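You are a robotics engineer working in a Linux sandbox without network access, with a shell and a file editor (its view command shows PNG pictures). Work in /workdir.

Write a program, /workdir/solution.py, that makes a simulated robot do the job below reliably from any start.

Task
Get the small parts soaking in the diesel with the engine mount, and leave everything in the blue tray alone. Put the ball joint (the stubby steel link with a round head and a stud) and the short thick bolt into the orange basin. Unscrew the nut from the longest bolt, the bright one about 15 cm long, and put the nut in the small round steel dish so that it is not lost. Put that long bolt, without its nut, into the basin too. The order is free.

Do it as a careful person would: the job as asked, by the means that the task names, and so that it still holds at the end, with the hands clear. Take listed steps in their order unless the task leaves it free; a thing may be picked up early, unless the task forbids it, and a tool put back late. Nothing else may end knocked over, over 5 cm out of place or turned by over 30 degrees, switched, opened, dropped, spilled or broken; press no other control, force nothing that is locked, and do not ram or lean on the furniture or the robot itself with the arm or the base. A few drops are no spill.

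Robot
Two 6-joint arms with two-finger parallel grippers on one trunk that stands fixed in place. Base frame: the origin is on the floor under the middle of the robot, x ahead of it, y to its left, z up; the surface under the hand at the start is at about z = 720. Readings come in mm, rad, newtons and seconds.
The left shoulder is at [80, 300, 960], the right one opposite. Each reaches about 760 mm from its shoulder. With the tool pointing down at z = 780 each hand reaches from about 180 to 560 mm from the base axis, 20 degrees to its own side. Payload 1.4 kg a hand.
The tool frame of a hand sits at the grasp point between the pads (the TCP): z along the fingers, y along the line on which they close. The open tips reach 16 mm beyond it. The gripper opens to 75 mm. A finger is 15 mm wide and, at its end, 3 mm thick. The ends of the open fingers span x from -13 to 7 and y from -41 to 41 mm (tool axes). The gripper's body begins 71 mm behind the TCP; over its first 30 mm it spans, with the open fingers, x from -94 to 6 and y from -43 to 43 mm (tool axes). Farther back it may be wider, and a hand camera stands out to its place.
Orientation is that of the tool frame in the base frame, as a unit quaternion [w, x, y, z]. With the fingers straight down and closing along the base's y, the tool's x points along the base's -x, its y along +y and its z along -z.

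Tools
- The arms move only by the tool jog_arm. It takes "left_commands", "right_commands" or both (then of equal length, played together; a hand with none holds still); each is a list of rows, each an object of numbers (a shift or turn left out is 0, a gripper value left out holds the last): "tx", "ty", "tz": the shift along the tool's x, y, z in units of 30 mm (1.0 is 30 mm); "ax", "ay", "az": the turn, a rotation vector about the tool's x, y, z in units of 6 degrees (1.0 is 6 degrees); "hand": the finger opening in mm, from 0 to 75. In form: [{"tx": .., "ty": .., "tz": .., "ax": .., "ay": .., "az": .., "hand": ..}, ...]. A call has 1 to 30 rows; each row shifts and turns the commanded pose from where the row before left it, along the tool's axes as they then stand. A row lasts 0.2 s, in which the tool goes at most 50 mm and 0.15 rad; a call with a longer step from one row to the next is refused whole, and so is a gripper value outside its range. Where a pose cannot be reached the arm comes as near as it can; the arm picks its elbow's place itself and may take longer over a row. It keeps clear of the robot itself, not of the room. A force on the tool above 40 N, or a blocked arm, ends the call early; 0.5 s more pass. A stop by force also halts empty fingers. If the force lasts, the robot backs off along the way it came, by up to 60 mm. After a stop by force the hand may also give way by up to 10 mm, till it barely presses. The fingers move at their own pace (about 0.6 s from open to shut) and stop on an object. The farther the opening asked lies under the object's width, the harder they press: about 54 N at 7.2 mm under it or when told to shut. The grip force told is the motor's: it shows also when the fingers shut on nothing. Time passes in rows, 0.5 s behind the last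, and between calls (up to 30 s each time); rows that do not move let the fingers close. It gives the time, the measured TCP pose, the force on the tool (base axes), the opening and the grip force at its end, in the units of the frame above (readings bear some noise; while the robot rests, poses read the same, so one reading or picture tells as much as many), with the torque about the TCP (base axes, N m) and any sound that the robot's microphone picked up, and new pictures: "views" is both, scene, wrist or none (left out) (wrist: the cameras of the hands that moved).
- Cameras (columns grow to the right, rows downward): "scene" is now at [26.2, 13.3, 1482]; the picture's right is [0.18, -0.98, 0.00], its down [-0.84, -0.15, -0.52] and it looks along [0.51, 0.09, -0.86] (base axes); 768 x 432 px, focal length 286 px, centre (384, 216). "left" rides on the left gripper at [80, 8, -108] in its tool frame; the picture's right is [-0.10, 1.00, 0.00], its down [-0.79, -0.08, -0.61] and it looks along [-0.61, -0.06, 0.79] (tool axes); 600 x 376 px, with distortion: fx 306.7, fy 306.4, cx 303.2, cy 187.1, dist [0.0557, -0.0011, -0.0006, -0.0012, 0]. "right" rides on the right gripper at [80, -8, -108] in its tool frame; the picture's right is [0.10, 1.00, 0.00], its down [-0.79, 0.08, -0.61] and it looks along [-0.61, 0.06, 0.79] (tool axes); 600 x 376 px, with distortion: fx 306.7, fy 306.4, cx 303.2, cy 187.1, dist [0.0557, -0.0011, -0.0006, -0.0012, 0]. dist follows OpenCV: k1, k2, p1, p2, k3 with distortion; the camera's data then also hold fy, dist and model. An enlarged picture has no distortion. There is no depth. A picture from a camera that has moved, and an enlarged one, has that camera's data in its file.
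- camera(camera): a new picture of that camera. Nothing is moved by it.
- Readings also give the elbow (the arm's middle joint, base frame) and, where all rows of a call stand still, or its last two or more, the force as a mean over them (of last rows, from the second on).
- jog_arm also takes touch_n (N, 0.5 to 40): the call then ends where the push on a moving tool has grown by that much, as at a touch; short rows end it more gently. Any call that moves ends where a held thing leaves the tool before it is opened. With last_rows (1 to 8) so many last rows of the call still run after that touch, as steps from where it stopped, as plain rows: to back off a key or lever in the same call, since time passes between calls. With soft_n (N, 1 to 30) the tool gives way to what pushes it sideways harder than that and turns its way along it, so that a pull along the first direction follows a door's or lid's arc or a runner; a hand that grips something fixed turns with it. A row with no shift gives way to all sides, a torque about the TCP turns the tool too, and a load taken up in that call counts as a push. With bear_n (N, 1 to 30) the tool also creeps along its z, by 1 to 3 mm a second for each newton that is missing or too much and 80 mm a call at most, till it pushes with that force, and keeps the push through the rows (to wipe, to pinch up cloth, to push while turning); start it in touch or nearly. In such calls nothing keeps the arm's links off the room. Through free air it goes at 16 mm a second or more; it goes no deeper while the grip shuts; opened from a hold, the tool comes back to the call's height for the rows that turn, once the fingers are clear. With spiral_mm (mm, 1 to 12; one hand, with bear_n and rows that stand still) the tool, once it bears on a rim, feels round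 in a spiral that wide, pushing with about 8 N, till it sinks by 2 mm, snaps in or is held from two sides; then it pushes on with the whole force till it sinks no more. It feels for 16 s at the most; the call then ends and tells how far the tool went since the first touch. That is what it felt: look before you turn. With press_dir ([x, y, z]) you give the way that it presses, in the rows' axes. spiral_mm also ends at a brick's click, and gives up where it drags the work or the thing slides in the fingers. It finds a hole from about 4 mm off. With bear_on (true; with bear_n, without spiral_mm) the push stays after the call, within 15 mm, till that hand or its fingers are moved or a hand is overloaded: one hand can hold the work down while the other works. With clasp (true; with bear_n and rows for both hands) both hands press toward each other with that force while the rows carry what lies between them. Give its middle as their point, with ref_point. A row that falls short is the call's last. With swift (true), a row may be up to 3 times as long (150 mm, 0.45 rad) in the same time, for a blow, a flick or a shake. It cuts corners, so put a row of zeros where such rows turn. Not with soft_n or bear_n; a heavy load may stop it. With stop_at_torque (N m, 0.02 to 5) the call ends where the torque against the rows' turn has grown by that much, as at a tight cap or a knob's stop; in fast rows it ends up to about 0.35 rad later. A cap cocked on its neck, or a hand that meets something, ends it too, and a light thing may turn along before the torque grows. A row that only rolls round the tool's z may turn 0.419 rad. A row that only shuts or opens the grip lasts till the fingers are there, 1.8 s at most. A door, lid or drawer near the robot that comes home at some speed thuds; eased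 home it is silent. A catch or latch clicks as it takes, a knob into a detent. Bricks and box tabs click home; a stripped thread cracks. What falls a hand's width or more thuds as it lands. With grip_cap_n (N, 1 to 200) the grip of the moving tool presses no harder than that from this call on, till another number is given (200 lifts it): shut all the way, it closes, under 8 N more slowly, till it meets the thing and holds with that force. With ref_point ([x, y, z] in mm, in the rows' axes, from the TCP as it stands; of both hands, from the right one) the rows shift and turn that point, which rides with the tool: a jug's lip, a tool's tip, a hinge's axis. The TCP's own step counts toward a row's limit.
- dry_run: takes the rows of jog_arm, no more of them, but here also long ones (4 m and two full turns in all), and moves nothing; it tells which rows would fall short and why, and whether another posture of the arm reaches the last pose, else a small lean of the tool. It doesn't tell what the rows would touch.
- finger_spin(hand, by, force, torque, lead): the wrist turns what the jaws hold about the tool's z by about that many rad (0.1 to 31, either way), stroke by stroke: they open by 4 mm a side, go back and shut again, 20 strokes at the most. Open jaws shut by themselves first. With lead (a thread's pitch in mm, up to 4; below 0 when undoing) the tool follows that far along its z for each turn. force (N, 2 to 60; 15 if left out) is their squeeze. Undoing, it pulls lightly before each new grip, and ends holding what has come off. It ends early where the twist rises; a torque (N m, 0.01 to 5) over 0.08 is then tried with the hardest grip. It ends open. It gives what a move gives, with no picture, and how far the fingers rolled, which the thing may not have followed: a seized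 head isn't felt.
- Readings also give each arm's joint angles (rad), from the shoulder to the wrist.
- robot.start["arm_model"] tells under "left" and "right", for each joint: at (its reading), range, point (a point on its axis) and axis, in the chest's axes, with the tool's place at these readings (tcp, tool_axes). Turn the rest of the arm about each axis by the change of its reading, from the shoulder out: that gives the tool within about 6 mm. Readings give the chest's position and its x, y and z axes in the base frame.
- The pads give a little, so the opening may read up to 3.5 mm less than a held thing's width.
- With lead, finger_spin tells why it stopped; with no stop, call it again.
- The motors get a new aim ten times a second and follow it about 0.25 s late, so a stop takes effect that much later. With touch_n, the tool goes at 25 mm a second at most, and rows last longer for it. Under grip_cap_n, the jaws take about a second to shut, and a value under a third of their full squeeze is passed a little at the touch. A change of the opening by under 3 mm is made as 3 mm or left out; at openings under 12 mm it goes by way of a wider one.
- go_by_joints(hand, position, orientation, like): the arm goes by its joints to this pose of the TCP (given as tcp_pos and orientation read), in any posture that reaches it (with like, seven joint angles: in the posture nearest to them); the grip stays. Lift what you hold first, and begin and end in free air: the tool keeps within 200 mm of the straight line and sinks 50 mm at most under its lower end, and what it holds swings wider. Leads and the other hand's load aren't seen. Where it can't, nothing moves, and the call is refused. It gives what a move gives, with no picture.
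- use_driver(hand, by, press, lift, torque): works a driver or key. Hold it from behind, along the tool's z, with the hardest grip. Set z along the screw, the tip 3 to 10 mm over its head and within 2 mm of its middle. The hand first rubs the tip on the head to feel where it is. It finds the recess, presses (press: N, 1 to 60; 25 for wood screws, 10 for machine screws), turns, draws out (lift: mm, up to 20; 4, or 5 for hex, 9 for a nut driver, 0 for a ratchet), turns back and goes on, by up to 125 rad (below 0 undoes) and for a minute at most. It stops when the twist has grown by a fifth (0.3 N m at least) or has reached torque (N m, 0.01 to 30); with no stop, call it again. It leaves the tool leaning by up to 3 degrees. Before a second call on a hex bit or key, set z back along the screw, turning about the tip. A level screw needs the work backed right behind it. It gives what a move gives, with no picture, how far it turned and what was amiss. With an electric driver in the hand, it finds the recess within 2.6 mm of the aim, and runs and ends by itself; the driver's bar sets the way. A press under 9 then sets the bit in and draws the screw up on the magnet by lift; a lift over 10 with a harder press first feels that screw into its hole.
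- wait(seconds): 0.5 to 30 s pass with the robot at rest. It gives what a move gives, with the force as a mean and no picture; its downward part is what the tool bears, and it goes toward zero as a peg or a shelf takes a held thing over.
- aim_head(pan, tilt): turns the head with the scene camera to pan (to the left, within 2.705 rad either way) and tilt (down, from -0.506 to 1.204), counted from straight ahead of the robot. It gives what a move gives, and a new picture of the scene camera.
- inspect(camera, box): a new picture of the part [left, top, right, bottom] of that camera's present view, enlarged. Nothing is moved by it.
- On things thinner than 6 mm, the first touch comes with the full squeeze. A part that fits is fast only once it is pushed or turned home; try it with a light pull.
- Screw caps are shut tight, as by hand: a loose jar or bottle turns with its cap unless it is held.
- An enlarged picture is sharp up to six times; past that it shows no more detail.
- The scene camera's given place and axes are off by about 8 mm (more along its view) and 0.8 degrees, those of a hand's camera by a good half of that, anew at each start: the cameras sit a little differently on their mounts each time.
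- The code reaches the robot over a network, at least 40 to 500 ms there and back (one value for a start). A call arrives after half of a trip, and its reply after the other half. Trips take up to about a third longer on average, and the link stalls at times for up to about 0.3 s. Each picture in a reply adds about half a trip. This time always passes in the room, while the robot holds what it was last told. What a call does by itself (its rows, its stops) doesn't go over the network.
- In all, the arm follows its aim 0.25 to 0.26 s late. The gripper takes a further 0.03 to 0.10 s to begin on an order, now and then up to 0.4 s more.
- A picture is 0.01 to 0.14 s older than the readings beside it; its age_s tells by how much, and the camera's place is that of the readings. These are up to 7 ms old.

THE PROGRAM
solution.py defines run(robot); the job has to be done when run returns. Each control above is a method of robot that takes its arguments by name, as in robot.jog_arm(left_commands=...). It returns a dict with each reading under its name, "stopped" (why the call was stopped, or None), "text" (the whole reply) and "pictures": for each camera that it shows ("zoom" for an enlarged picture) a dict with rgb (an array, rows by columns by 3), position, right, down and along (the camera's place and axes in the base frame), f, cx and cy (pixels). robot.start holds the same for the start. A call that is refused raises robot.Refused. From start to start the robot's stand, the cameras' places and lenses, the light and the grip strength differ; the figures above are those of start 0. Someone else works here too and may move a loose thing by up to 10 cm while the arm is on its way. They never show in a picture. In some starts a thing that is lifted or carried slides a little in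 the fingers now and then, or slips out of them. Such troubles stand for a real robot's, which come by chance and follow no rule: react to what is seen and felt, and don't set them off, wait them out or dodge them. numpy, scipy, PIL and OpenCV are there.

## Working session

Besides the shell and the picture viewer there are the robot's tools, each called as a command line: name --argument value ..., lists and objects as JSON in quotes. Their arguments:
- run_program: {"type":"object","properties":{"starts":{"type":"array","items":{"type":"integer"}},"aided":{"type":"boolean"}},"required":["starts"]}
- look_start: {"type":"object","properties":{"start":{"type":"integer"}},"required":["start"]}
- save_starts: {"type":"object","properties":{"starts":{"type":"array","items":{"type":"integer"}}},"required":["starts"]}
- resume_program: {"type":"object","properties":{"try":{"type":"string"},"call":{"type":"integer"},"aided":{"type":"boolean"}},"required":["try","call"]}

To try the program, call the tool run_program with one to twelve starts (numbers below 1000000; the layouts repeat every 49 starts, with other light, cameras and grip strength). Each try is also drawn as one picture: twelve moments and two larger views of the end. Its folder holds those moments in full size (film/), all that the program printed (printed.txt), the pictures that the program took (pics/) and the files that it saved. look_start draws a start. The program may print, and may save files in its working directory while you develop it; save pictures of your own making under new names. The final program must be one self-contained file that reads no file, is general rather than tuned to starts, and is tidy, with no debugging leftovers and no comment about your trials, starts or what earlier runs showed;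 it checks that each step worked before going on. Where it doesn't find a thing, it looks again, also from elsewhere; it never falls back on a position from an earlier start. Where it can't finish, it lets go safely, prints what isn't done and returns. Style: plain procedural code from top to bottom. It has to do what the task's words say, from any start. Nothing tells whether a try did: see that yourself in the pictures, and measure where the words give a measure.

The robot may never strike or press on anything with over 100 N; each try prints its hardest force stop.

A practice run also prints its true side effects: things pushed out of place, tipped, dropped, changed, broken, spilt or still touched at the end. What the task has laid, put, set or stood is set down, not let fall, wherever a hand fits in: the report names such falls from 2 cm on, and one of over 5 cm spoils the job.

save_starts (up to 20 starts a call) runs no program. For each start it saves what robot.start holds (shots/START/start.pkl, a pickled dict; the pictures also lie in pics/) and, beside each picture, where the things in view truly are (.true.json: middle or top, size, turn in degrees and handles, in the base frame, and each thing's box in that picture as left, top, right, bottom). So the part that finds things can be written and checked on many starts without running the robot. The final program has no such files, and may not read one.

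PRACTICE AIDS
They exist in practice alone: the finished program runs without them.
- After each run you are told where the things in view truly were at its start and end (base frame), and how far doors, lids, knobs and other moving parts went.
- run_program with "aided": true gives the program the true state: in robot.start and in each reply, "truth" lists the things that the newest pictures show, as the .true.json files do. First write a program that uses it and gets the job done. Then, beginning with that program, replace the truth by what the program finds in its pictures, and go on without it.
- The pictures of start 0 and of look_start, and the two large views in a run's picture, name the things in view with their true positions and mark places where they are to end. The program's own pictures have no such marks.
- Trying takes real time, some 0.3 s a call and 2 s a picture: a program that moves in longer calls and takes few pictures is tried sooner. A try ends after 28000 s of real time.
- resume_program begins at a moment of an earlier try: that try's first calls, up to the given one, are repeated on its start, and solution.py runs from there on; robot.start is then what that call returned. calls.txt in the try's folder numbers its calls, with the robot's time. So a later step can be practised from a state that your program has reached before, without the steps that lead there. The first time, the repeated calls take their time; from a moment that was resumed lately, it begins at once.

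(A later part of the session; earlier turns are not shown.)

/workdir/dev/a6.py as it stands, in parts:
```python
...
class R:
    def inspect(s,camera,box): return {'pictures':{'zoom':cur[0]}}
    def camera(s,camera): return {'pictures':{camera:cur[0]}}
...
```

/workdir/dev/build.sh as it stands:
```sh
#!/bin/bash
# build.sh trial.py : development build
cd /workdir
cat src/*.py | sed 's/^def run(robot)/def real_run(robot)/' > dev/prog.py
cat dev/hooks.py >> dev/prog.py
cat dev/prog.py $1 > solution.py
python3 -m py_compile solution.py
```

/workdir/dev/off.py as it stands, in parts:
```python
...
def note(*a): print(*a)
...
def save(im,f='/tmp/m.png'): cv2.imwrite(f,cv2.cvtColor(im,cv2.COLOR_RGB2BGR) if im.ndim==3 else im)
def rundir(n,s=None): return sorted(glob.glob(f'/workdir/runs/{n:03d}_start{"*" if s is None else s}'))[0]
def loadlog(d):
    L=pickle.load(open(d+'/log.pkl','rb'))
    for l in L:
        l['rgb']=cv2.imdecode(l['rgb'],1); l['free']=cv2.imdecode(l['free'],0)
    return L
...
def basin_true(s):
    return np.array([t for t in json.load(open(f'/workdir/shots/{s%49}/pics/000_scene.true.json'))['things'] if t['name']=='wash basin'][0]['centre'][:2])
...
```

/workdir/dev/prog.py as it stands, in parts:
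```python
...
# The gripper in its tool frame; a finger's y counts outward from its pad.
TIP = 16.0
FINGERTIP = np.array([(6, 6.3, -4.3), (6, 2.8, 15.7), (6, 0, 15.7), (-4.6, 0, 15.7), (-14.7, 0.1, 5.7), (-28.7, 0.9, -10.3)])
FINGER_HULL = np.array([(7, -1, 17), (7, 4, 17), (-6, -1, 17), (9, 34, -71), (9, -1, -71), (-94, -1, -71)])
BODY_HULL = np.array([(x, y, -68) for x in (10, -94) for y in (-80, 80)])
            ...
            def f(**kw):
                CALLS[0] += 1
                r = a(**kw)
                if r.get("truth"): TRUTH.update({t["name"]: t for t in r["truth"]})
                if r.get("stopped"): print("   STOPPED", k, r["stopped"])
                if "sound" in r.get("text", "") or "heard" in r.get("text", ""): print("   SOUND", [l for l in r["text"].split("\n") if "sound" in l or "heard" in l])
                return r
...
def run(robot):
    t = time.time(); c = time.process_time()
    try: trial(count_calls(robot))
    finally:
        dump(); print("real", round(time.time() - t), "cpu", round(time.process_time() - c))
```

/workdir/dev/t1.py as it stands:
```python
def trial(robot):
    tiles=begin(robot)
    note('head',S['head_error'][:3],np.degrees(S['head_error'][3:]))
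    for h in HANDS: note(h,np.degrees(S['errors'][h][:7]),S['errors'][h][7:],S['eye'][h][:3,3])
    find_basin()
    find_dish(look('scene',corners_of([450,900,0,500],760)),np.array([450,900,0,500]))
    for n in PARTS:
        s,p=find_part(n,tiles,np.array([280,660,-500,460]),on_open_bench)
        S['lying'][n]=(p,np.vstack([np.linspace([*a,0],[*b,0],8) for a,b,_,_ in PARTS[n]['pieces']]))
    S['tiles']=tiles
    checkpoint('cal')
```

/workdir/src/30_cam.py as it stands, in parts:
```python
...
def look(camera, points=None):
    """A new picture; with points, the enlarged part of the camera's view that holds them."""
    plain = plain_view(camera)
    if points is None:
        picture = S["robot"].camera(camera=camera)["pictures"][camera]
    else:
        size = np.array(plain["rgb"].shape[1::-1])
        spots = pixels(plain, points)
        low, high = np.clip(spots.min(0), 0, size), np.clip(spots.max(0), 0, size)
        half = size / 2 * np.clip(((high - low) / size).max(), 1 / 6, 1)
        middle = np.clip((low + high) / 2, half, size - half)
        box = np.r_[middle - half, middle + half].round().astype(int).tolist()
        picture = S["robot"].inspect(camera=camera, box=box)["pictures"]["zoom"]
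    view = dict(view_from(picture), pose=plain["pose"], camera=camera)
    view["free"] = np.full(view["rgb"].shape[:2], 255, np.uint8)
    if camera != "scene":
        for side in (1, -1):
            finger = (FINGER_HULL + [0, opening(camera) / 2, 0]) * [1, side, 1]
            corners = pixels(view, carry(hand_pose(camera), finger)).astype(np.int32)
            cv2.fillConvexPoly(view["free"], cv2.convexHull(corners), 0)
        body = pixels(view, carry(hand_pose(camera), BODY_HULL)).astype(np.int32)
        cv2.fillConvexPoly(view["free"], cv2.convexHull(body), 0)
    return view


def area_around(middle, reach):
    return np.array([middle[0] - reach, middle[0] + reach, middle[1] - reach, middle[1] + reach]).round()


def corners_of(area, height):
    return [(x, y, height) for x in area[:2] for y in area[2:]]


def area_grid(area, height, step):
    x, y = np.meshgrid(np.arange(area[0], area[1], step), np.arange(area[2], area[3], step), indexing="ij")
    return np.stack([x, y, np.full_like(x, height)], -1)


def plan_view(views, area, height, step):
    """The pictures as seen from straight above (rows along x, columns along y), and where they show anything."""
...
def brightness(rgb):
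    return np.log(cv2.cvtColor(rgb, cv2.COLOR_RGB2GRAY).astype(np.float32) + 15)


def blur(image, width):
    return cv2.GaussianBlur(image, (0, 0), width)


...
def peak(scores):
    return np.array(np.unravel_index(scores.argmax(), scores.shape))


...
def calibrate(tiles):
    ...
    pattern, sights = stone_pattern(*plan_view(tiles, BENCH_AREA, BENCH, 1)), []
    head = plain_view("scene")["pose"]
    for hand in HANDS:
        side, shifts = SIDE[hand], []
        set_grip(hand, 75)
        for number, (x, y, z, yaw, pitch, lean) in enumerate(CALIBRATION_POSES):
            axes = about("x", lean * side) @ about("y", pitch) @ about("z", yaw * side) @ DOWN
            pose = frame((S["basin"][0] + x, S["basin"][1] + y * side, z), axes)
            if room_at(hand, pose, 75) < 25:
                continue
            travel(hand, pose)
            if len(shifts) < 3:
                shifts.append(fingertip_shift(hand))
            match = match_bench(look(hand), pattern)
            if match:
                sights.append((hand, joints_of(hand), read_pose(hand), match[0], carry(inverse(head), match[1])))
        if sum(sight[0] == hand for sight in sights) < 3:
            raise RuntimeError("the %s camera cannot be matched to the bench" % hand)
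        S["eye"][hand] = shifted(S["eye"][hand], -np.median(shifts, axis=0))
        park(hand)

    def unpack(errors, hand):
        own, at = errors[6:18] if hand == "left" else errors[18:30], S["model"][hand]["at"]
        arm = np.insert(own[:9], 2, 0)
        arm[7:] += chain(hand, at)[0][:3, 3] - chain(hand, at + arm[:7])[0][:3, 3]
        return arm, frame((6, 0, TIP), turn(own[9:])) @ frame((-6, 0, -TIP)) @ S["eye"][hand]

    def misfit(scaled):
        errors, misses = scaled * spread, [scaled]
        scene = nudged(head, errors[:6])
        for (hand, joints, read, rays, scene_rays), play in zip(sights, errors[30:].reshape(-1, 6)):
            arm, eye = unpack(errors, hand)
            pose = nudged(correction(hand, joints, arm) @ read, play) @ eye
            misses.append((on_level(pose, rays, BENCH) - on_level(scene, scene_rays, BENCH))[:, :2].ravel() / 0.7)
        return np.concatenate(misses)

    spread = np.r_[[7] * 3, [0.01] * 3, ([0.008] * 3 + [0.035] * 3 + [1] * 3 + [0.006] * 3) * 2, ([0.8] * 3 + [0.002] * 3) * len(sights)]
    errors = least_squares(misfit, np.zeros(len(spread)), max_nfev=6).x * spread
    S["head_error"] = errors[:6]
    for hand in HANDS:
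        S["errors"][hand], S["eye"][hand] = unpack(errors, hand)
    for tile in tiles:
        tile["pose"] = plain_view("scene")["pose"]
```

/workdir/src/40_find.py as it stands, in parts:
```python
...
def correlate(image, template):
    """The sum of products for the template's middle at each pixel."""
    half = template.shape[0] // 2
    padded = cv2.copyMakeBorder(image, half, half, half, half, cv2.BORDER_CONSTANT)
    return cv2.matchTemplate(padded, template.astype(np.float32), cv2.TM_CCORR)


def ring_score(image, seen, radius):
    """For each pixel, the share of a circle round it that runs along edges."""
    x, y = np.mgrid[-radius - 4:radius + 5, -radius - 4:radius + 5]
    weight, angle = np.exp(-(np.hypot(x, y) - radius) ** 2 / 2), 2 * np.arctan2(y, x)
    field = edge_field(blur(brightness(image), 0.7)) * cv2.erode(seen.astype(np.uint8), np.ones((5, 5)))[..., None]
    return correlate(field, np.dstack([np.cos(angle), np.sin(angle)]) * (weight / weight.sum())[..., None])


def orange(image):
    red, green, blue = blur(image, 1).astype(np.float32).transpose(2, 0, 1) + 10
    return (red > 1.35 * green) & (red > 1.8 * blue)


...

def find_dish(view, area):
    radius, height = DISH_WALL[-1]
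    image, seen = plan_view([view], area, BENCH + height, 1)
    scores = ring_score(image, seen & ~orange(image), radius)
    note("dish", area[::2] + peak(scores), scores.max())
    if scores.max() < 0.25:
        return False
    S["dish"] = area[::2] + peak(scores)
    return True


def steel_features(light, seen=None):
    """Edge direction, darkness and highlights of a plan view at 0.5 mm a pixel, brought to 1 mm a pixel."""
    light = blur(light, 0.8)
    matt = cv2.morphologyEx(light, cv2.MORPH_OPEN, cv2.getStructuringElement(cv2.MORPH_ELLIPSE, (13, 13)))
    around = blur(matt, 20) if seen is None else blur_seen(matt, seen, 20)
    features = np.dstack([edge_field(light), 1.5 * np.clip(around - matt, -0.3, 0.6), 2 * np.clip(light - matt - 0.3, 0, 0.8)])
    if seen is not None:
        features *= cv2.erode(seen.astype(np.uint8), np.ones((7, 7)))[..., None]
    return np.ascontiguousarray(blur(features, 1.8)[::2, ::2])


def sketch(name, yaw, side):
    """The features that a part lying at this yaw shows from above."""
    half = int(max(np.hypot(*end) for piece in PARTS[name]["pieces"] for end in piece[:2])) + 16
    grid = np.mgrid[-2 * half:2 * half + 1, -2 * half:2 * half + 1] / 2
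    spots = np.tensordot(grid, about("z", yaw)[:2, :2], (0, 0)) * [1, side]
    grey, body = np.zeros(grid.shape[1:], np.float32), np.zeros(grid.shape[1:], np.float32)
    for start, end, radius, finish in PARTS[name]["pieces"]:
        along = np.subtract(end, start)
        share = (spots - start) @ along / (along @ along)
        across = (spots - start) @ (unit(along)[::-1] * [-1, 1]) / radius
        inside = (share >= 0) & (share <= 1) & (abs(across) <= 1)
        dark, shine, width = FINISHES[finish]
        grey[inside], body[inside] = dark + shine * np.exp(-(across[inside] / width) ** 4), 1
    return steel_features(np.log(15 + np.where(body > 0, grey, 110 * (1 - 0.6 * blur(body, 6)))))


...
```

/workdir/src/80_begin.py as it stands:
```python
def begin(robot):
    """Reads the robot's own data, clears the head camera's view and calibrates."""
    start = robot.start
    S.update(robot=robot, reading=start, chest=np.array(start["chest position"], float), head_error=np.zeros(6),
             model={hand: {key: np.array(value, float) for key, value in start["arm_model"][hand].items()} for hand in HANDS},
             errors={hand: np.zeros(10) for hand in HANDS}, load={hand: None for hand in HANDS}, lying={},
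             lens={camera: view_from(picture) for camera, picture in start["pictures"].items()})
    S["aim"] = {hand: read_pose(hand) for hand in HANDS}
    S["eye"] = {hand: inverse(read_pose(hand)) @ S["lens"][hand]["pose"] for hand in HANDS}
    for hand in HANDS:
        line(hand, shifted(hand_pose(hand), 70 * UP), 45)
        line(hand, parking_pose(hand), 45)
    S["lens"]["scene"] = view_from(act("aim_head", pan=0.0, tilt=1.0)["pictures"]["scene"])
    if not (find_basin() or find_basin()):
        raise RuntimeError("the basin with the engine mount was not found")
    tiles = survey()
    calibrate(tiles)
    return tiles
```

```bash
cd /workdir; cat > src/10_head.py <<'E'
"""Puts the ball joint, the short bolt and the long bolt in the basin, and the long bolt's nut in the dish.

Lengths are in mm.  A pose is a 4 x 4 matrix in the base frame.
"""
from itertools import product

import cv2
import numpy as np
from scipy.ndimage import map_coordinates
from scipy.optimize import least_squares
from scipy.spatial.transform import Rotation

BENCH = 720.0
BENCH_AREA = np.array([250, 750, -560, 560])
HANDS = ("left", "right")
SIDE = {"left": 1, "right": -1}
OTHER = {"left": "right", "right": "left"}
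DOWN = np.diag([-1.0, 1.0, -1.0])
UP = np.array([0.0, 0.0, 1.0])
POSE_SCALE = np.array([1, 1, 1, 0.005, 0.005, 0.005])

# The gripper in its tool frame; a finger's y counts outward from its pad.
TIP = 16.0
FINGERTIP = np.array([(6, 6.3, -4.3), (6, 2.8, 15.7), (6, 0, 15.7), (-4.6, 0, 15.7), (-14.7, 0.1, 5.7), (-28.7, 0.9, -10.3)])
FINGER_HULL = np.array([(7, -1, 17), (7, 4, 17), (-6, -1, 17), (9, 34, -71), (9, -1, -71), (-94, -1, -71)])
BODY_HULL = np.array([(x, y, -68) for x in (10, -94) for y in (-80, 80)])

# The vessels' walls as (radius, height over the bench), and the engine mount as blocks behind its front plate.
BASIN_WALL = [(85, 4), (98, 9), (120, 19), (140, 31), (180, 75), (215, 137)]
DISH_WALL = [(66, 3), (74, 42)]
MOUNT_BLOCKS = np.array([[(0, -42, 0), (58, 42, 70)], [(0, -64, 55), (84, 64, 142)]], float)

# The parts as round pieces (from, to, radius, finish) in their own plane, x pointing to the threaded tip;
# the height of that plane when they lie on the bench; where along x they are gripped; their middle.
BOLT = [((-73, 0), (-66.5, 0), 9.3, "hex"), ((-66.5, 0), (45, 0), 5, "smooth"), ((45, 0), (73, 0), 5, "thread")]
PARTS = {
    "long bolt": {"pieces": BOLT + [((45, 0), (53.4, 0), 9.3, "hex")], "height": 8.5, "grip": -45, "middle": (0, 0, 0)},
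    "bare bolt": {"pieces": BOLT, "height": 7, "grip": -45, "middle": (0, 0, 0)},
    "short bolt": {"pieces": [((-21, 0), (-14.5, 0), 9.3, "hex"), ((-14.5, 0), (-2, 0), 5, "smooth"),
                              ((-2, 0), (21, 0), 5, "thread")], "height": 7, "grip": 3, "middle": (0, 0, 0)},
    "ball joint": {"pieces": [((0, -12), (0, -7), 11.5, "black"), ((0, -7), (0, 12), 13.5, "black"),
                              ((0, 12), (0, 16), 10, "black"), ((0, 16), (0, 32), 5.7, "smooth"),
                              ((0, 32), (0, 49), 4.5, "thread"), ((0, 37), (0, 45), 7.6, "hex"),
                              ((10, 0), (27, 0), 6.5, "smooth"), ((27, 0), (58, 0), 5, "thread"),
                              ((37, 0), (45, 0), 8.7, "hex")], "height": 11, "grip": 40, "middle": (18, 10, 0)},
    "nut": {"pieces": [((-1, 0), (1, 0), 8, "hex")], "height": 5, "grip": 0, "middle": (0, 0, 0)},
}
# A finish's grey, and the strength and relative width of its highlight.
FINISHES = {"smooth": (45, 140, 0.45), "thread": (45, 0, 1), "black": (25, 0, 1), "hex": (55, 105, 0.55)}
NUT_WIDTH, THREAD_PITCH = 17.0, 1.5

# Where the parts are to lie in the basin, in the mount's axes: in front of its plate, clear of the emery paper.
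SOAKING_PLACES = {"bare bolt": (-19, 0), "short bolt": (-44, 14), "ball joint": (-52, -30)}

# Views of the bench beside the basin: x and y from the basin's middle, z, and the tool's yaw, pitch and lean.
CALIBRATION_POSES = [(-240, 330, 820, 0, 0, 0), (-220, 330, 930, 0, 10, 0), (-190, 400, 860, -70, 0, 0),
                     (-190, 330, 880, 70, 0, 0), (-210, 420, 880, 0, -15, 25), (-210, 290, 900, 0, -15, -25),
                     (-225, -260, 870, -135, -28, -52)]

# What the program has read, measured and done so far; filled by run().
S = {}


class Setback(Exception):
    """A step did not work."""


# ---------------------------------------------------------------- geometry

def turn(vector):
    return cv2.Rodrigues(np.asarray(vector, float))[0]


def turn_of(matrix):
    return Rotation.from_matrix(matrix).as_rotvec()


def about(axis, degrees):
    return turn(np.eye(3)["xyz".index(axis)] * np.radians(degrees))


def frame(place=(0, 0, 0), axes=np.eye(3)):
    pose = np.eye(4)
    pose[:3, :3], pose[:3, 3] = axes, place
    return pose


def inverse(pose):
    return frame(-pose[:3, :3].T @ pose[:3, 3], pose[:3, :3].T)


def carry(pose, points):
    return np.asarray(points, float) @ pose[:3, :3].T + pose[:3, 3]


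def shifted(pose, shift):
    return frame(pose[:3, 3] + shift, pose[:3, :3])


def backed(pose, distance):
    return pose @ frame((0, 0, -distance))


def nudged(pose, change):
    """The pose shifted by change[:3] and turned about its own origin by change[3:]."""
    return frame(pose[:3, 3] + change[:3], turn(change[3:]) @ pose[:3, :3])


def change_between(a, b):
    return np.r_[b[:3, 3] - a[:3, 3], turn_of(b[:3, :3] @ a[:3, :3].T)]


def distance(a, b):
    return np.linalg.norm(a[:3, 3] - b[:3, 3])


def degrees_between(a, b):
    return np.degrees(np.linalg.norm(change_between(a, b)[3:]))


def unit(vectors):
    return vectors / np.linalg.norm(vectors, axis=-1, keepdims=True)


def heading(vector):
    return np.degrees(np.arctan2(vector[1], vector[0]))


E
cat > src/20_arm.py <<'E'
# ---------------------------------------------------------------- arm model

def chain(hand, joints, errors=np.zeros(14)):
    """The tool's pose, the joints' axes and the joints' places.

    The errors are those of the joints' zeros, of the shoulder's place and lean, and the wrist's sag.
    """
    model = S["model"][hand]
    angles = joints + errors[:7] - model["at"]
    angles[4] += errors[13] * np.sin(joints[1] + joints[3] + joints[4])
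    axes, places = np.zeros((7, 3)), np.zeros((7, 3))
    rotation, shift = turn(errors[10:13]), S["chest"] + errors[7:10]
    for i in range(7):
        axes[i], places[i] = rotation @ model["axis"][i], rotation @ model["point"][i] + shift
        rotation = rotation @ turn(model["axis"][i] * angles[i])
        shift = places[i] - rotation @ model["point"][i]
    return frame(rotation @ model["tcp"] + shift, rotation @ model["tool_axes"].T), axes, places


def posture(hand, pose, seed=None, spare=0.1):
    """Joint angles that reach the pose with some travel to spare, or None."""
    model = S["model"][hand]
    if np.linalg.norm(carry(pose, (-44, 0, -165)) - S["chest"] - model["point"][1]) > 620:
        return None
    low, high = model["range"].T + np.outer([1, -1], spare * (np.arange(7) != 2))
    low[3] += 0.3 + 2 * spare
    joints = np.array([0, 0.6, 0, 1.6, 0.5, 1.57, 0]) if seed is None else seed
    for _ in range(25):
        tool, axes, places = chain(hand, joints, S["errors"][hand])
        miss = change_between(tool, pose) * [1, 1, 1, 200, 200, 200]
        if np.linalg.norm(miss) < 0.1:
            return joints
        rate = np.vstack([np.cross(axes, tool[:3, 3] - places).T, 200 * axes.T])
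        step = rate.T @ np.linalg.solve(rate @ rate.T + 25 * np.eye(6), miss)
        joints, before = np.clip(joints + step * min(1, 0.5 / np.abs(step).max()), low, high), joints
        if np.abs(joints - before).max() < 1e-5:
            break
    return None


def joints_of(hand):
    return np.array(S["reading"][hand + "_joint angles"])


def opening(hand):
    return S["reading"][hand + "_gripper_width"]


def read_pose(hand):
    w, x, y, z = S["reading"][hand + "_orientation"]
    return frame(S["reading"][hand + "_tcp_pos"], Rotation.from_quat([x, y, z, w]).as_matrix())


def correction(hand, joints, errors):
    """What takes the pose that the motors report to the pose that the hand really has."""
    return chain(hand, joints, errors)[0] @ inverse(chain(hand, joints)[0])


def hand_pose(hand):
    return correction(hand, joints_of(hand), S["errors"][hand]) @ read_pose(hand)


def held_pose(hand):
    return hand_pose(hand) @ S["in hand"][hand]


# ---------------------------------------------------------------- clearance

def strut(a, b, radius, end_radius=None):
    """Balls (x, y, z, radius) that fill a rod from a to b."""
    count = 2 + int(np.linalg.norm(np.subtract(b, a)) / max(radius, 12))
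    return np.linspace([*a, radius], [*b, end_radius or radius], count)


def placed(pose, balls):
    return np.c_[carry(pose, balls[:, :3]), balls[:, 3]]


def part_balls(name):
    return np.vstack([strut((*start, 0), (*end, 0), radius) for start, end, radius, _ in PARTS[name]["pieces"]])


def load_balls(hand):
    """What the hand holds, in its tool frame."""
    name = S["held"][hand]
    return placed(S["in hand"][hand], part_balls(name)) if name else np.zeros((0, 4))


def gripper_balls(hand, width):
    rods = [strut((-8, -28, -86), (-8, 28, -86), 17), strut((-80, -28, -86), (-80, 28, -86), 17),
            strut((-44, 0, -110), (-44, 0, -165), 36), strut((-15, 0, -120), (80, 0, -118), 10),
            [[88, 8 * SIDE[hand], -118, 22]]]
    for side in (1, -1):
        tip, root = side * (width / 2 + 2), side * (width / 2 + 16)
        rods += [strut((3, tip, 12), (-6, root, -62), 3.5, 14), strut((-3, tip, 12), (-72, root, -62), 3.5, 14),
                 strut((-6, root, -62), (-78, root, -62), 14), strut((-8, 28 * side, -86), (-80, 28 * side, -86), 17)]
    return np.vstack(rods)


def arm_balls(hand, joints, in_tool):
    """The forearm and the wrist in this posture, with balls that ride on the tool."""
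    tool, _, places = chain(hand, joints, S["errors"][hand])
    wrist = carry(tool, (-44, 0, -165))
    return np.vstack([placed(tool, in_tool), strut(places[3], places[4], 45),
                      strut(places[4], places[5], 40), strut(wrist, wrist + 1.5 * (places[5] - wrist), 36)])


def gap_to_bowl(balls, middle, profile):
    """Distances of balls from a wall of revolution, given as (radius, height) corners."""
    points = np.c_[np.linalg.norm(balls[:, :2] - middle, axis=1), balls[:, 2] - BENCH][:, None]
    start, along = np.array(profile[:-1], float), np.diff(profile, axis=0)
    part = np.clip(((points - start) * along).sum(2) / (along ** 2).sum(1), 0, 1)
    return np.linalg.norm(points - start - part[..., None] * along, axis=2).min(1) - balls[:, 3]


def gap_to_mount(balls):
    inside = carry(inverse(S["mount"]), balls[:, :3])
    gaps = [np.linalg.norm(np.maximum(np.maximum(low - inside, inside - high), 0), axis=1) for low, high in MOUNT_BLOCKS]
    return np.min(gaps, axis=0) - balls[:, 3]


def gap_between(some, others):
    return (np.linalg.norm(some[:, None, :3] - others[:, :3], axis=2) - some[:, 3:] - others[:, 3]).min()


def floor_under(points):
    """The height of the bench, or of a vessel's floor, under these points."""
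    floor = np.zeros(len(points))
    for middle, profile in ((S["basin"], BASIN_WALL[:4]), (S["dish"], DISH_WALL[:1])):
        floor += np.interp(np.linalg.norm(points[:, :2] - middle, axis=1), *zip(*profile), right=0)
    return BENCH + floor


def clearance(balls):
    """The least distance of the balls from the room; fingertips and parts may come down to the floor."""
    bulky = balls[(balls[:, 3] > 9.5) & (balls[:, 2] > BENCH + 30) | (balls[:, 3] > 13.6)]
    return min(gap_to_mount(balls).min(), gap_to_bowl(balls, S["dish"], DISH_WALL).min(),
               gap_to_bowl(balls, S["basin"], BASIN_WALL[3:]).min() - 5,
               (bulky[:, 2] - bulky[:, 3] - floor_under(bulky)).min() + 5)


def room_at(hand, pose, in_tool):
    """The arm's clearance with the tool at this pose; far below zero if it is out of reach."""
    joints = posture(hand, pose)
    return -1000 if joints is None else clearance(arm_balls(hand, joints, in_tool))


# ---------------------------------------------------------------- motion

def act(tool, **arguments):
    try:
        reply = getattr(S["robot"], tool)(**arguments)
    except S["robot"].Refused as refusal:
        raise Setback("%s was refused: %s" % (tool, refusal))
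    if "left_tcp_pos" in reply:
        S["reading"] = reply
    return reply


def follow(hand, poses, pace, grip=None, swift=False):
    """Sets the grip, then leads the command through these poses, as the motors count them."""
    rows, aim = [] if grip is None else [{"hand": float(grip)}], S["aim"][hand]
    for pose in poses:
        change = change_between(aim, pose)
        count = int(max(np.linalg.norm(change[:3]) / pace, np.linalg.norm(change[3:]) / (0.42 if swift else 0.13))) + 1
        for _ in range(count):
            step = np.r_[change[:3] @ aim[:3, :3] / 30, np.degrees(change[3:]) @ aim[:3, :3] / 6] / count
            rows.append(dict(zip(("tx", "ty", "tz", "ax", "ay", "az"), step.tolist())))
            aim = nudged(aim, change / count)
    rows.append({"tz": 0.0})
    for first in range(0, len(rows), 30):
        stopped = act("jog_arm", **{hand + "_commands": rows[first:first + 30]}, swift=swift)["stopped"]
        if stopped:
            S["aim"][hand] = read_pose(hand)
            raise Setback("the %s hand was stopped: %s" % (hand, stopped))
    astray = distance(read_pose(hand), aim) > 25 or degrees_between(read_pose(hand), aim) > 4
    S["aim"][hand] = read_pose(hand) if astray else aim


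def as_read(hand, poses):
    """What the motors will report along this path of true poses."""
    joints, path = joints_of(hand), []
    for pose in poses:
        joints = posture(hand, pose, joints, spare=0.02)
        if joints is None:
            raise Setback("the %s hand cannot reach a pose that it needs" % hand)
        path.append(inverse(correction(hand, joints, S["errors"][hand])) @ pose)
    return path


def settle(hand, pose, within):
    """Takes up the lag of the soft joints, and keeps the allowance for the moves that follow."""
    wanted = as_read(hand, [pose])[0]
    for _ in range(4):
        if distance(read_pose(hand), wanted) < within and degrees_between(read_pose(hand), wanted) < 1.2:
            break
        follow(hand, [nudged(S["aim"][hand], 0.85 * change_between(read_pose(hand), wanted))], 15)
    S["aim"][hand] = wanted


def line(hand, pose, pace=25, within=None, grip=None):
    follow(hand, as_read(hand, [pose]), pace, grip)
    if within:
        settle(hand, pose, within)


def set_grip(hand, width):
    follow(hand, [], 1, width)
    return opening(hand)


def sweep(stops):
    return np.vstack([np.linspace(a, b, 2 + int(np.abs(b - a).max() / 0.075))[1:] for a, b in zip(stops, stops[1:])])


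def raised(hand, joints, height):
    """The posture with the tool raised to the height, drawn in towards the shoulder if it has to be."""
    pose = chain(hand, joints, S["errors"][hand])[0]
    inward = unit((S["model"][hand]["point"][0] - pose[:3, 3]) * [1, 1, 0])
    for share, slant in product((1, 0.7, 0.4), (0, 0.3, 0.7)):
        found = posture(hand, shifted(pose, share * max(0, height - pose[2, 3]) * (UP + slant * inward)), joints, 0.03)
        if found is not None:
            return found
    return joints


def drawn_in(joints):
    """The posture with the shoulder drawn back and the tool's pitch kept as far as it can be."""
    return np.r_[joints[0], 0.15, 0, 1.7, np.clip(joints[[1, 3, 4]].sum() - 1.85, -1.4, 1.4), joints[5:]]


def travel(hand, pose, within=None):
    """Swings the arm to the pose by the lowest way that keeps it and its load well clear of everything."""
    start, end, other = joints_of(hand), posture(hand, pose, spare=0.03), OTHER[hand]
    if end is None:
        raise Setback("the %s hand cannot reach a pose that it needs" % hand)
    in_tool, other_tool = (np.vstack([gripper_balls(h, opening(h)), load_balls(h)]) for h in (hand, other))
    other_arm = arm_balls(other, joints_of(other), other_tool)

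    def room(joints):
        balls = arm_balls(hand, joints, in_tool)
        return min(clearance(balls), gap_between(balls, other_arm), (balls[:, 2] - balls[:, 3]).min() - BENCH + 15)

    ends, ways = [(room(joints), chain(hand, joints)[0]) for joints in (start, end)], []
    for height, tuck in [(0, 0), (810, 0), (860, 0), (900, 0), (940, 0), (980, 0), (1020, 0), (940, 1), (0, 1)]:
        over = [raised(hand, joints, height) for joints in (start, end)]
        way = sweep([start, over[0], *[drawn_in(joints) for joints in over * tuck], over[1], end])
        path = [chain(hand, joints)[0] for joints in way]
        spare = min(room(joints) - min(45, *[gap - 5 + 0.3 * distance(at, tool) for gap, at in ends])
                    for joints, tool in zip(way, path))
        ways.append((spare, path))
        if spare >= 0:
            break
    spare, path = max(ways, key=lambda entry: entry[0])
    note("travel", hand, len(ways), spare, [round(e[0]) for e in ends])
    if spare < -12:
        raise Setback("there is no clear way for the %s hand" % hand)
    follow(hand, path, 45)
    if within:
        settle(hand, pose, within)


def parking_pose(hand):
    return frame((300, 520 * SIDE[hand], 960), about("z", 45 * SIDE[hand]) @ DOWN)


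def park(hand):
    if distance(hand_pose(hand), parking_pose(hand)) > 40:
        travel(hand, parking_pose(hand))


E
python3 - <<'E'
p='/workdir/src/30_cam.py'; s=open(p).read()
s=s.replace('S["robot"].camera(camera=camera)','act("camera", camera=camera)').replace('S["robot"].inspect(camera=camera, box=box)','act("inspect", camera=camera, box=box)')
s=s.replace('if room_at(hand, pose, 75) < 25:','if room_at(hand, pose, gripper_balls(hand, 75)) < 35:')
s=s.replace('raise RuntimeError','raise Setback')
a=s.index('    def unpack'); b=s.index('    def misfit')
s=s[:a]+'''    def unpack(errors, hand):
        own, at = errors[6:22] if hand == "left" else errors[22:38], S["model"][hand]["at"]
        arm = np.insert(own[:13], 2, 0) + np.r_[np.zeros(13), WRIST_SAG]
        arm[7:10] += chain(hand, at)[0][:3, 3] - chain(hand, at, arm)[0][:3, 3] + own[6:9]
        return arm, frame((6, 0, TIP), turn(own[13:])) @ frame((-6, 0, -TIP)) @ S["eye"][hand]

'''+s[b:]
s=s.replace('errors[30:].reshape','errors[38:].reshape')
a=s.index('    spread = np.r_'); b=s.index('    errors = least_squares(misfit')
s=s[:a]+'''    per_hand = [0.008] * 3 + [0.035] * 3 + [1] * 3 + [0.008, 0.008, 0.001, 0.004] + [0.006] * 3
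    spread = np.r_[[7] * 3, [0.01] * 3, per_hand * 2, ([0.8] * 3 + [0.002] * 3) * len(sights)]
'''+s[b:]
open(p,'w').write(s)
p='/workdir/src/10_head.py'; s=open(p).read()
s=s.replace("TIP = 16.0\n","TIP = 16.0\nWRIST_SAG = 0.014\n")
open(p,'w').write(s)

p='/workdir/src/40_find.py'; s=open(p).read()
a=s.index('def find_dish'); b=s.index('def steel_features')
s=s[:a]+'''def find_dish(camera, area):
    """Finds the dish by its rim.  False if it is not seen."""
    radius, height = DISH_WALL[-1]
    view = look(camera, corners_of(area, BENCH + height) if camera == "scene" else None)
    image, seen = plan_view([view], area, BENCH + height, 1)
    scores = ring_score(image, seen & ~orange(image), radius)
    note("dish", camera, area[::2] + peak(scores), scores.max())
    if scores.max() < 0.25:
        return False
    S["dish"] = area[::2] + peak(scores)
    return True


'''+s[b:]
a=s.index('def sketch')
s=s[:a]+'''def sketch(name, axes, ray):
    """The features that a part with these axes shows in a plan view, when it is seen along the ray."""
    half = int(max(np.hypot(*end) for piece in PARTS[name]["pieces"] for end in piece[:2])) + 18
    spots = (area_grid([-half, half + 0.1] * 2, 0, 0.5) @ axes).astype(np.float32)
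    grey, nearest, ray = np.zeros(spots.shape[:2]), np.full(spots.shape[:2], np.inf), ray @ axes
    for start, end, radius, finish in PARTS[name]["pieces"]:
        start, end = np.r_[start, 0], np.r_[end, 0]
        along = unit(end - start)
        sideways = unit(np.cross(along, ray))
        inward = np.cross(sideways, along)
        length, across, depth = ((spots - start) @ np.array([along, sideways, inward]).T).transpose(2, 0, 1)
        chord, slope = np.sqrt(np.maximum(radius ** 2 - across ** 2, 0)), ray @ along + 1e-6
        caps = -length / slope, (along @ (end - start) - length) / slope
        wall = (-chord - depth) / (ray @ inward)
        enter = np.maximum(wall, np.minimum(*caps))
        hit = (enter < np.minimum((chord - depth) / (ray @ inward), np.maximum(*caps))) & (enter < nearest)
        dark, shine, width = FINISHES[finish]
        grey[hit] = dark + shine * np.exp(-(across[hit] / radius / width) ** 4) * (enter == wall)[hit]
        nearest[hit] = enter[hit]
    body = (nearest < np.inf).astype(np.float32)
    return steel_features(np.log(15 + np.where(body > 0, grey, 110 * (1 - 0.6 * blur(body, 6)))).astype(np.float32))


def find_part(name, views, area, allowed=None):
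    """The best fit of a lying part in these pictures: its score and its pose."""
    height = BENCH + PARTS[name]["height"]
    image, seen = plan_view(views, area, height, 0.5)
    features, spots = steel_features(brightness(image), seen), area_grid(area, height, 1.0)
    allowed = np.ones(spots.shape[:2], bool) if allowed is None else allowed(spots)

    def fit(yaw, roll, cell, reach):
        window = np.s_[max(cell[0] - reach, 0):cell[0] + reach, max(cell[1] - reach, 0):cell[1] + reach]
        template = sketch(name, about("z", yaw) @ about("x", roll), unit(spots[cell] - views[0]["pose"][:3, 3]))
        weight, own = np.minimum(1, 4 * blur(np.linalg.norm(template, axis=2), 2)), (template ** 2).sum()
        common, energy = correlate(features[window], template), correlate((features[window] ** 2).sum(2), weight)
        scores = common * (1.4 / (np.maximum(energy, 0) + own) + 0.3 / own) * allowed[window]
        return float(scores.max()), yaw, roll, tuple(peak(scores) + [window[0].start, window[1].start])

    middle, rolls = tuple(np.array(allowed.shape) // 2), (0, 180) if name == "ball joint" else (0,)
    step = 4 if name in ("long bolt", "bare bolt") else 10
    _, yaw, roll, cell = max(fit(yaw, roll, middle, 1000) for yaw in range(0, 360, step) for roll in rolls)
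    fits = [fit(yaw + flip + change, roll, cell, 130)
            for flip, roll, change in product((0, 180), rolls, np.linspace(-step, step, 7))]
    score, yaw, roll, cell = max(fits)
    note(name, "score", score, "at", spots[cell], "yaw", yaw % 360, "roll", roll,
         "next", max(f[0] for f in fits if abs(f[1] - yaw) > 90 or f[2] != roll))
    return score, frame(spots[cell], about("z", yaw) @ about("x", roll))


def survey():
    """Enlarged pictures of the bench within the arms' reach."""
    return [look("scene", corners_of([x, x + 250, y - 190, y + 190], BENCH)) for x in (500, 280) for y in (-360, 360, 0)]


def on_open_bench(spots):
    return np.linalg.norm(spots[..., :2] - S["basin"], axis=-1) > BASIN_WALL[-1][0] - 40


'''
open(p,'w').write(s)
E
sed -i 's/errors={hand: np.zeros(10) for hand in HANDS}, load={hand: None for hand in HANDS}/errors={hand: np.zeros(14) for hand in HANDS}, held=dict.fromkeys(HANDS)/' dev/off.py src/80_begin.py
dev/build.sh dev/t1.py
cat > dev/d3.py <<'E'
from off import *
import time
for s in (0,1,3):
    d=rundir(9,s); S.update(pickle.load(open(d+'/S_cal.pkl','rb'))); b=basin_true(s); print(s,b+[-213,270],b+[-251,-170],b+[-161,-250]); t=time.time()
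    find_part('long bolt',S['tiles'],area_around(b+[-213,270],110))
    if s==1: find_part('long bolt',[loadlog(rundir(10))[0]],area_around(b+[-213,270],110))
    find_part('short bolt',S['tiles'],area_around(b+[-251,-170],50))
    find_part('ball joint',S['tiles'],area_around(b+[-184,-265],70)); print(time.time()-t)
p=frame((*(b+[-161,-250]),731),about('z',180)); a=area_around(p[:2,3],76)
im,seen=plan_view(S['tiles'],a,731,0.5); F=steel_features(brightness(im),seen); T=sketch('ball joint',p[:3,:3],unit(p[:3,3]-S['tiles'][0]['pose'][:3,3]))[:152,:152]
vis=lambda F:np.hstack([np.clip(128+F[...,i]*127,0,255).astype(np.uint8) for i in range(4)])
save(cv2.resize(np.vstack([vis(F),vis(T)]),None,fx=2.5,fy=2.5))
E
python3 dev/d3.py
```

```text
0 [377. 170.] [ 339. -270.] [ 429. -350.]
long bolt score 0.8930834531784058 at [377.  170.  728.5] yaw 180.0 roll 0 next 0.8339040279388428
short bolt score 0.8473741412162781 at [ 338. -270.  727.] yaw 176.66666666666666 roll 0 next 0.5263585448265076
ball joint score 0.6145673990249634 at [ 426. -352.  731.] yaw 183.33333333333334 roll 0 next 0.5276607275009155
14.89083194732666
1 [427. 270.] [ 389. -170.] [ 479. -250.]
long bolt score 0.8304440379142761 at [428.  270.  728.5] yaw 180.0 roll 0 next 0.7852060198783875
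long bolt score 0.6928159594535828 at [430.  269.  728.5] yaw 180.0 roll 0 next 0.6914397478103638
short bolt score 0.9037132859230042 at [ 389. -170.  727.] yaw 176.66666666666666 roll 0 next 0.49569547176361084
ball joint score 0.5930986404418945 at [ 477. -253.  731.] yaw 183.33333333333334 roll 0 next 0.5261690616607666
19.651949405670166
3 [477. 220.] [ 439. -220.] [ 529. -300.]
long bolt score 0.865536093711853 at [478.  219.  728.5] yaw 180.0 roll 0 next 0.8113372921943665
short bolt score 0.8875854015350342 at [ 439. -221.  727.] yaw 176.66666666666666 roll 0 next 0.5093088746070862
ball joint score 0.5894901752471924 at [ 527. -303.  731.] yaw 183.33333333333334 roll 0 next 0.535223662853241
17.65220832824707
```

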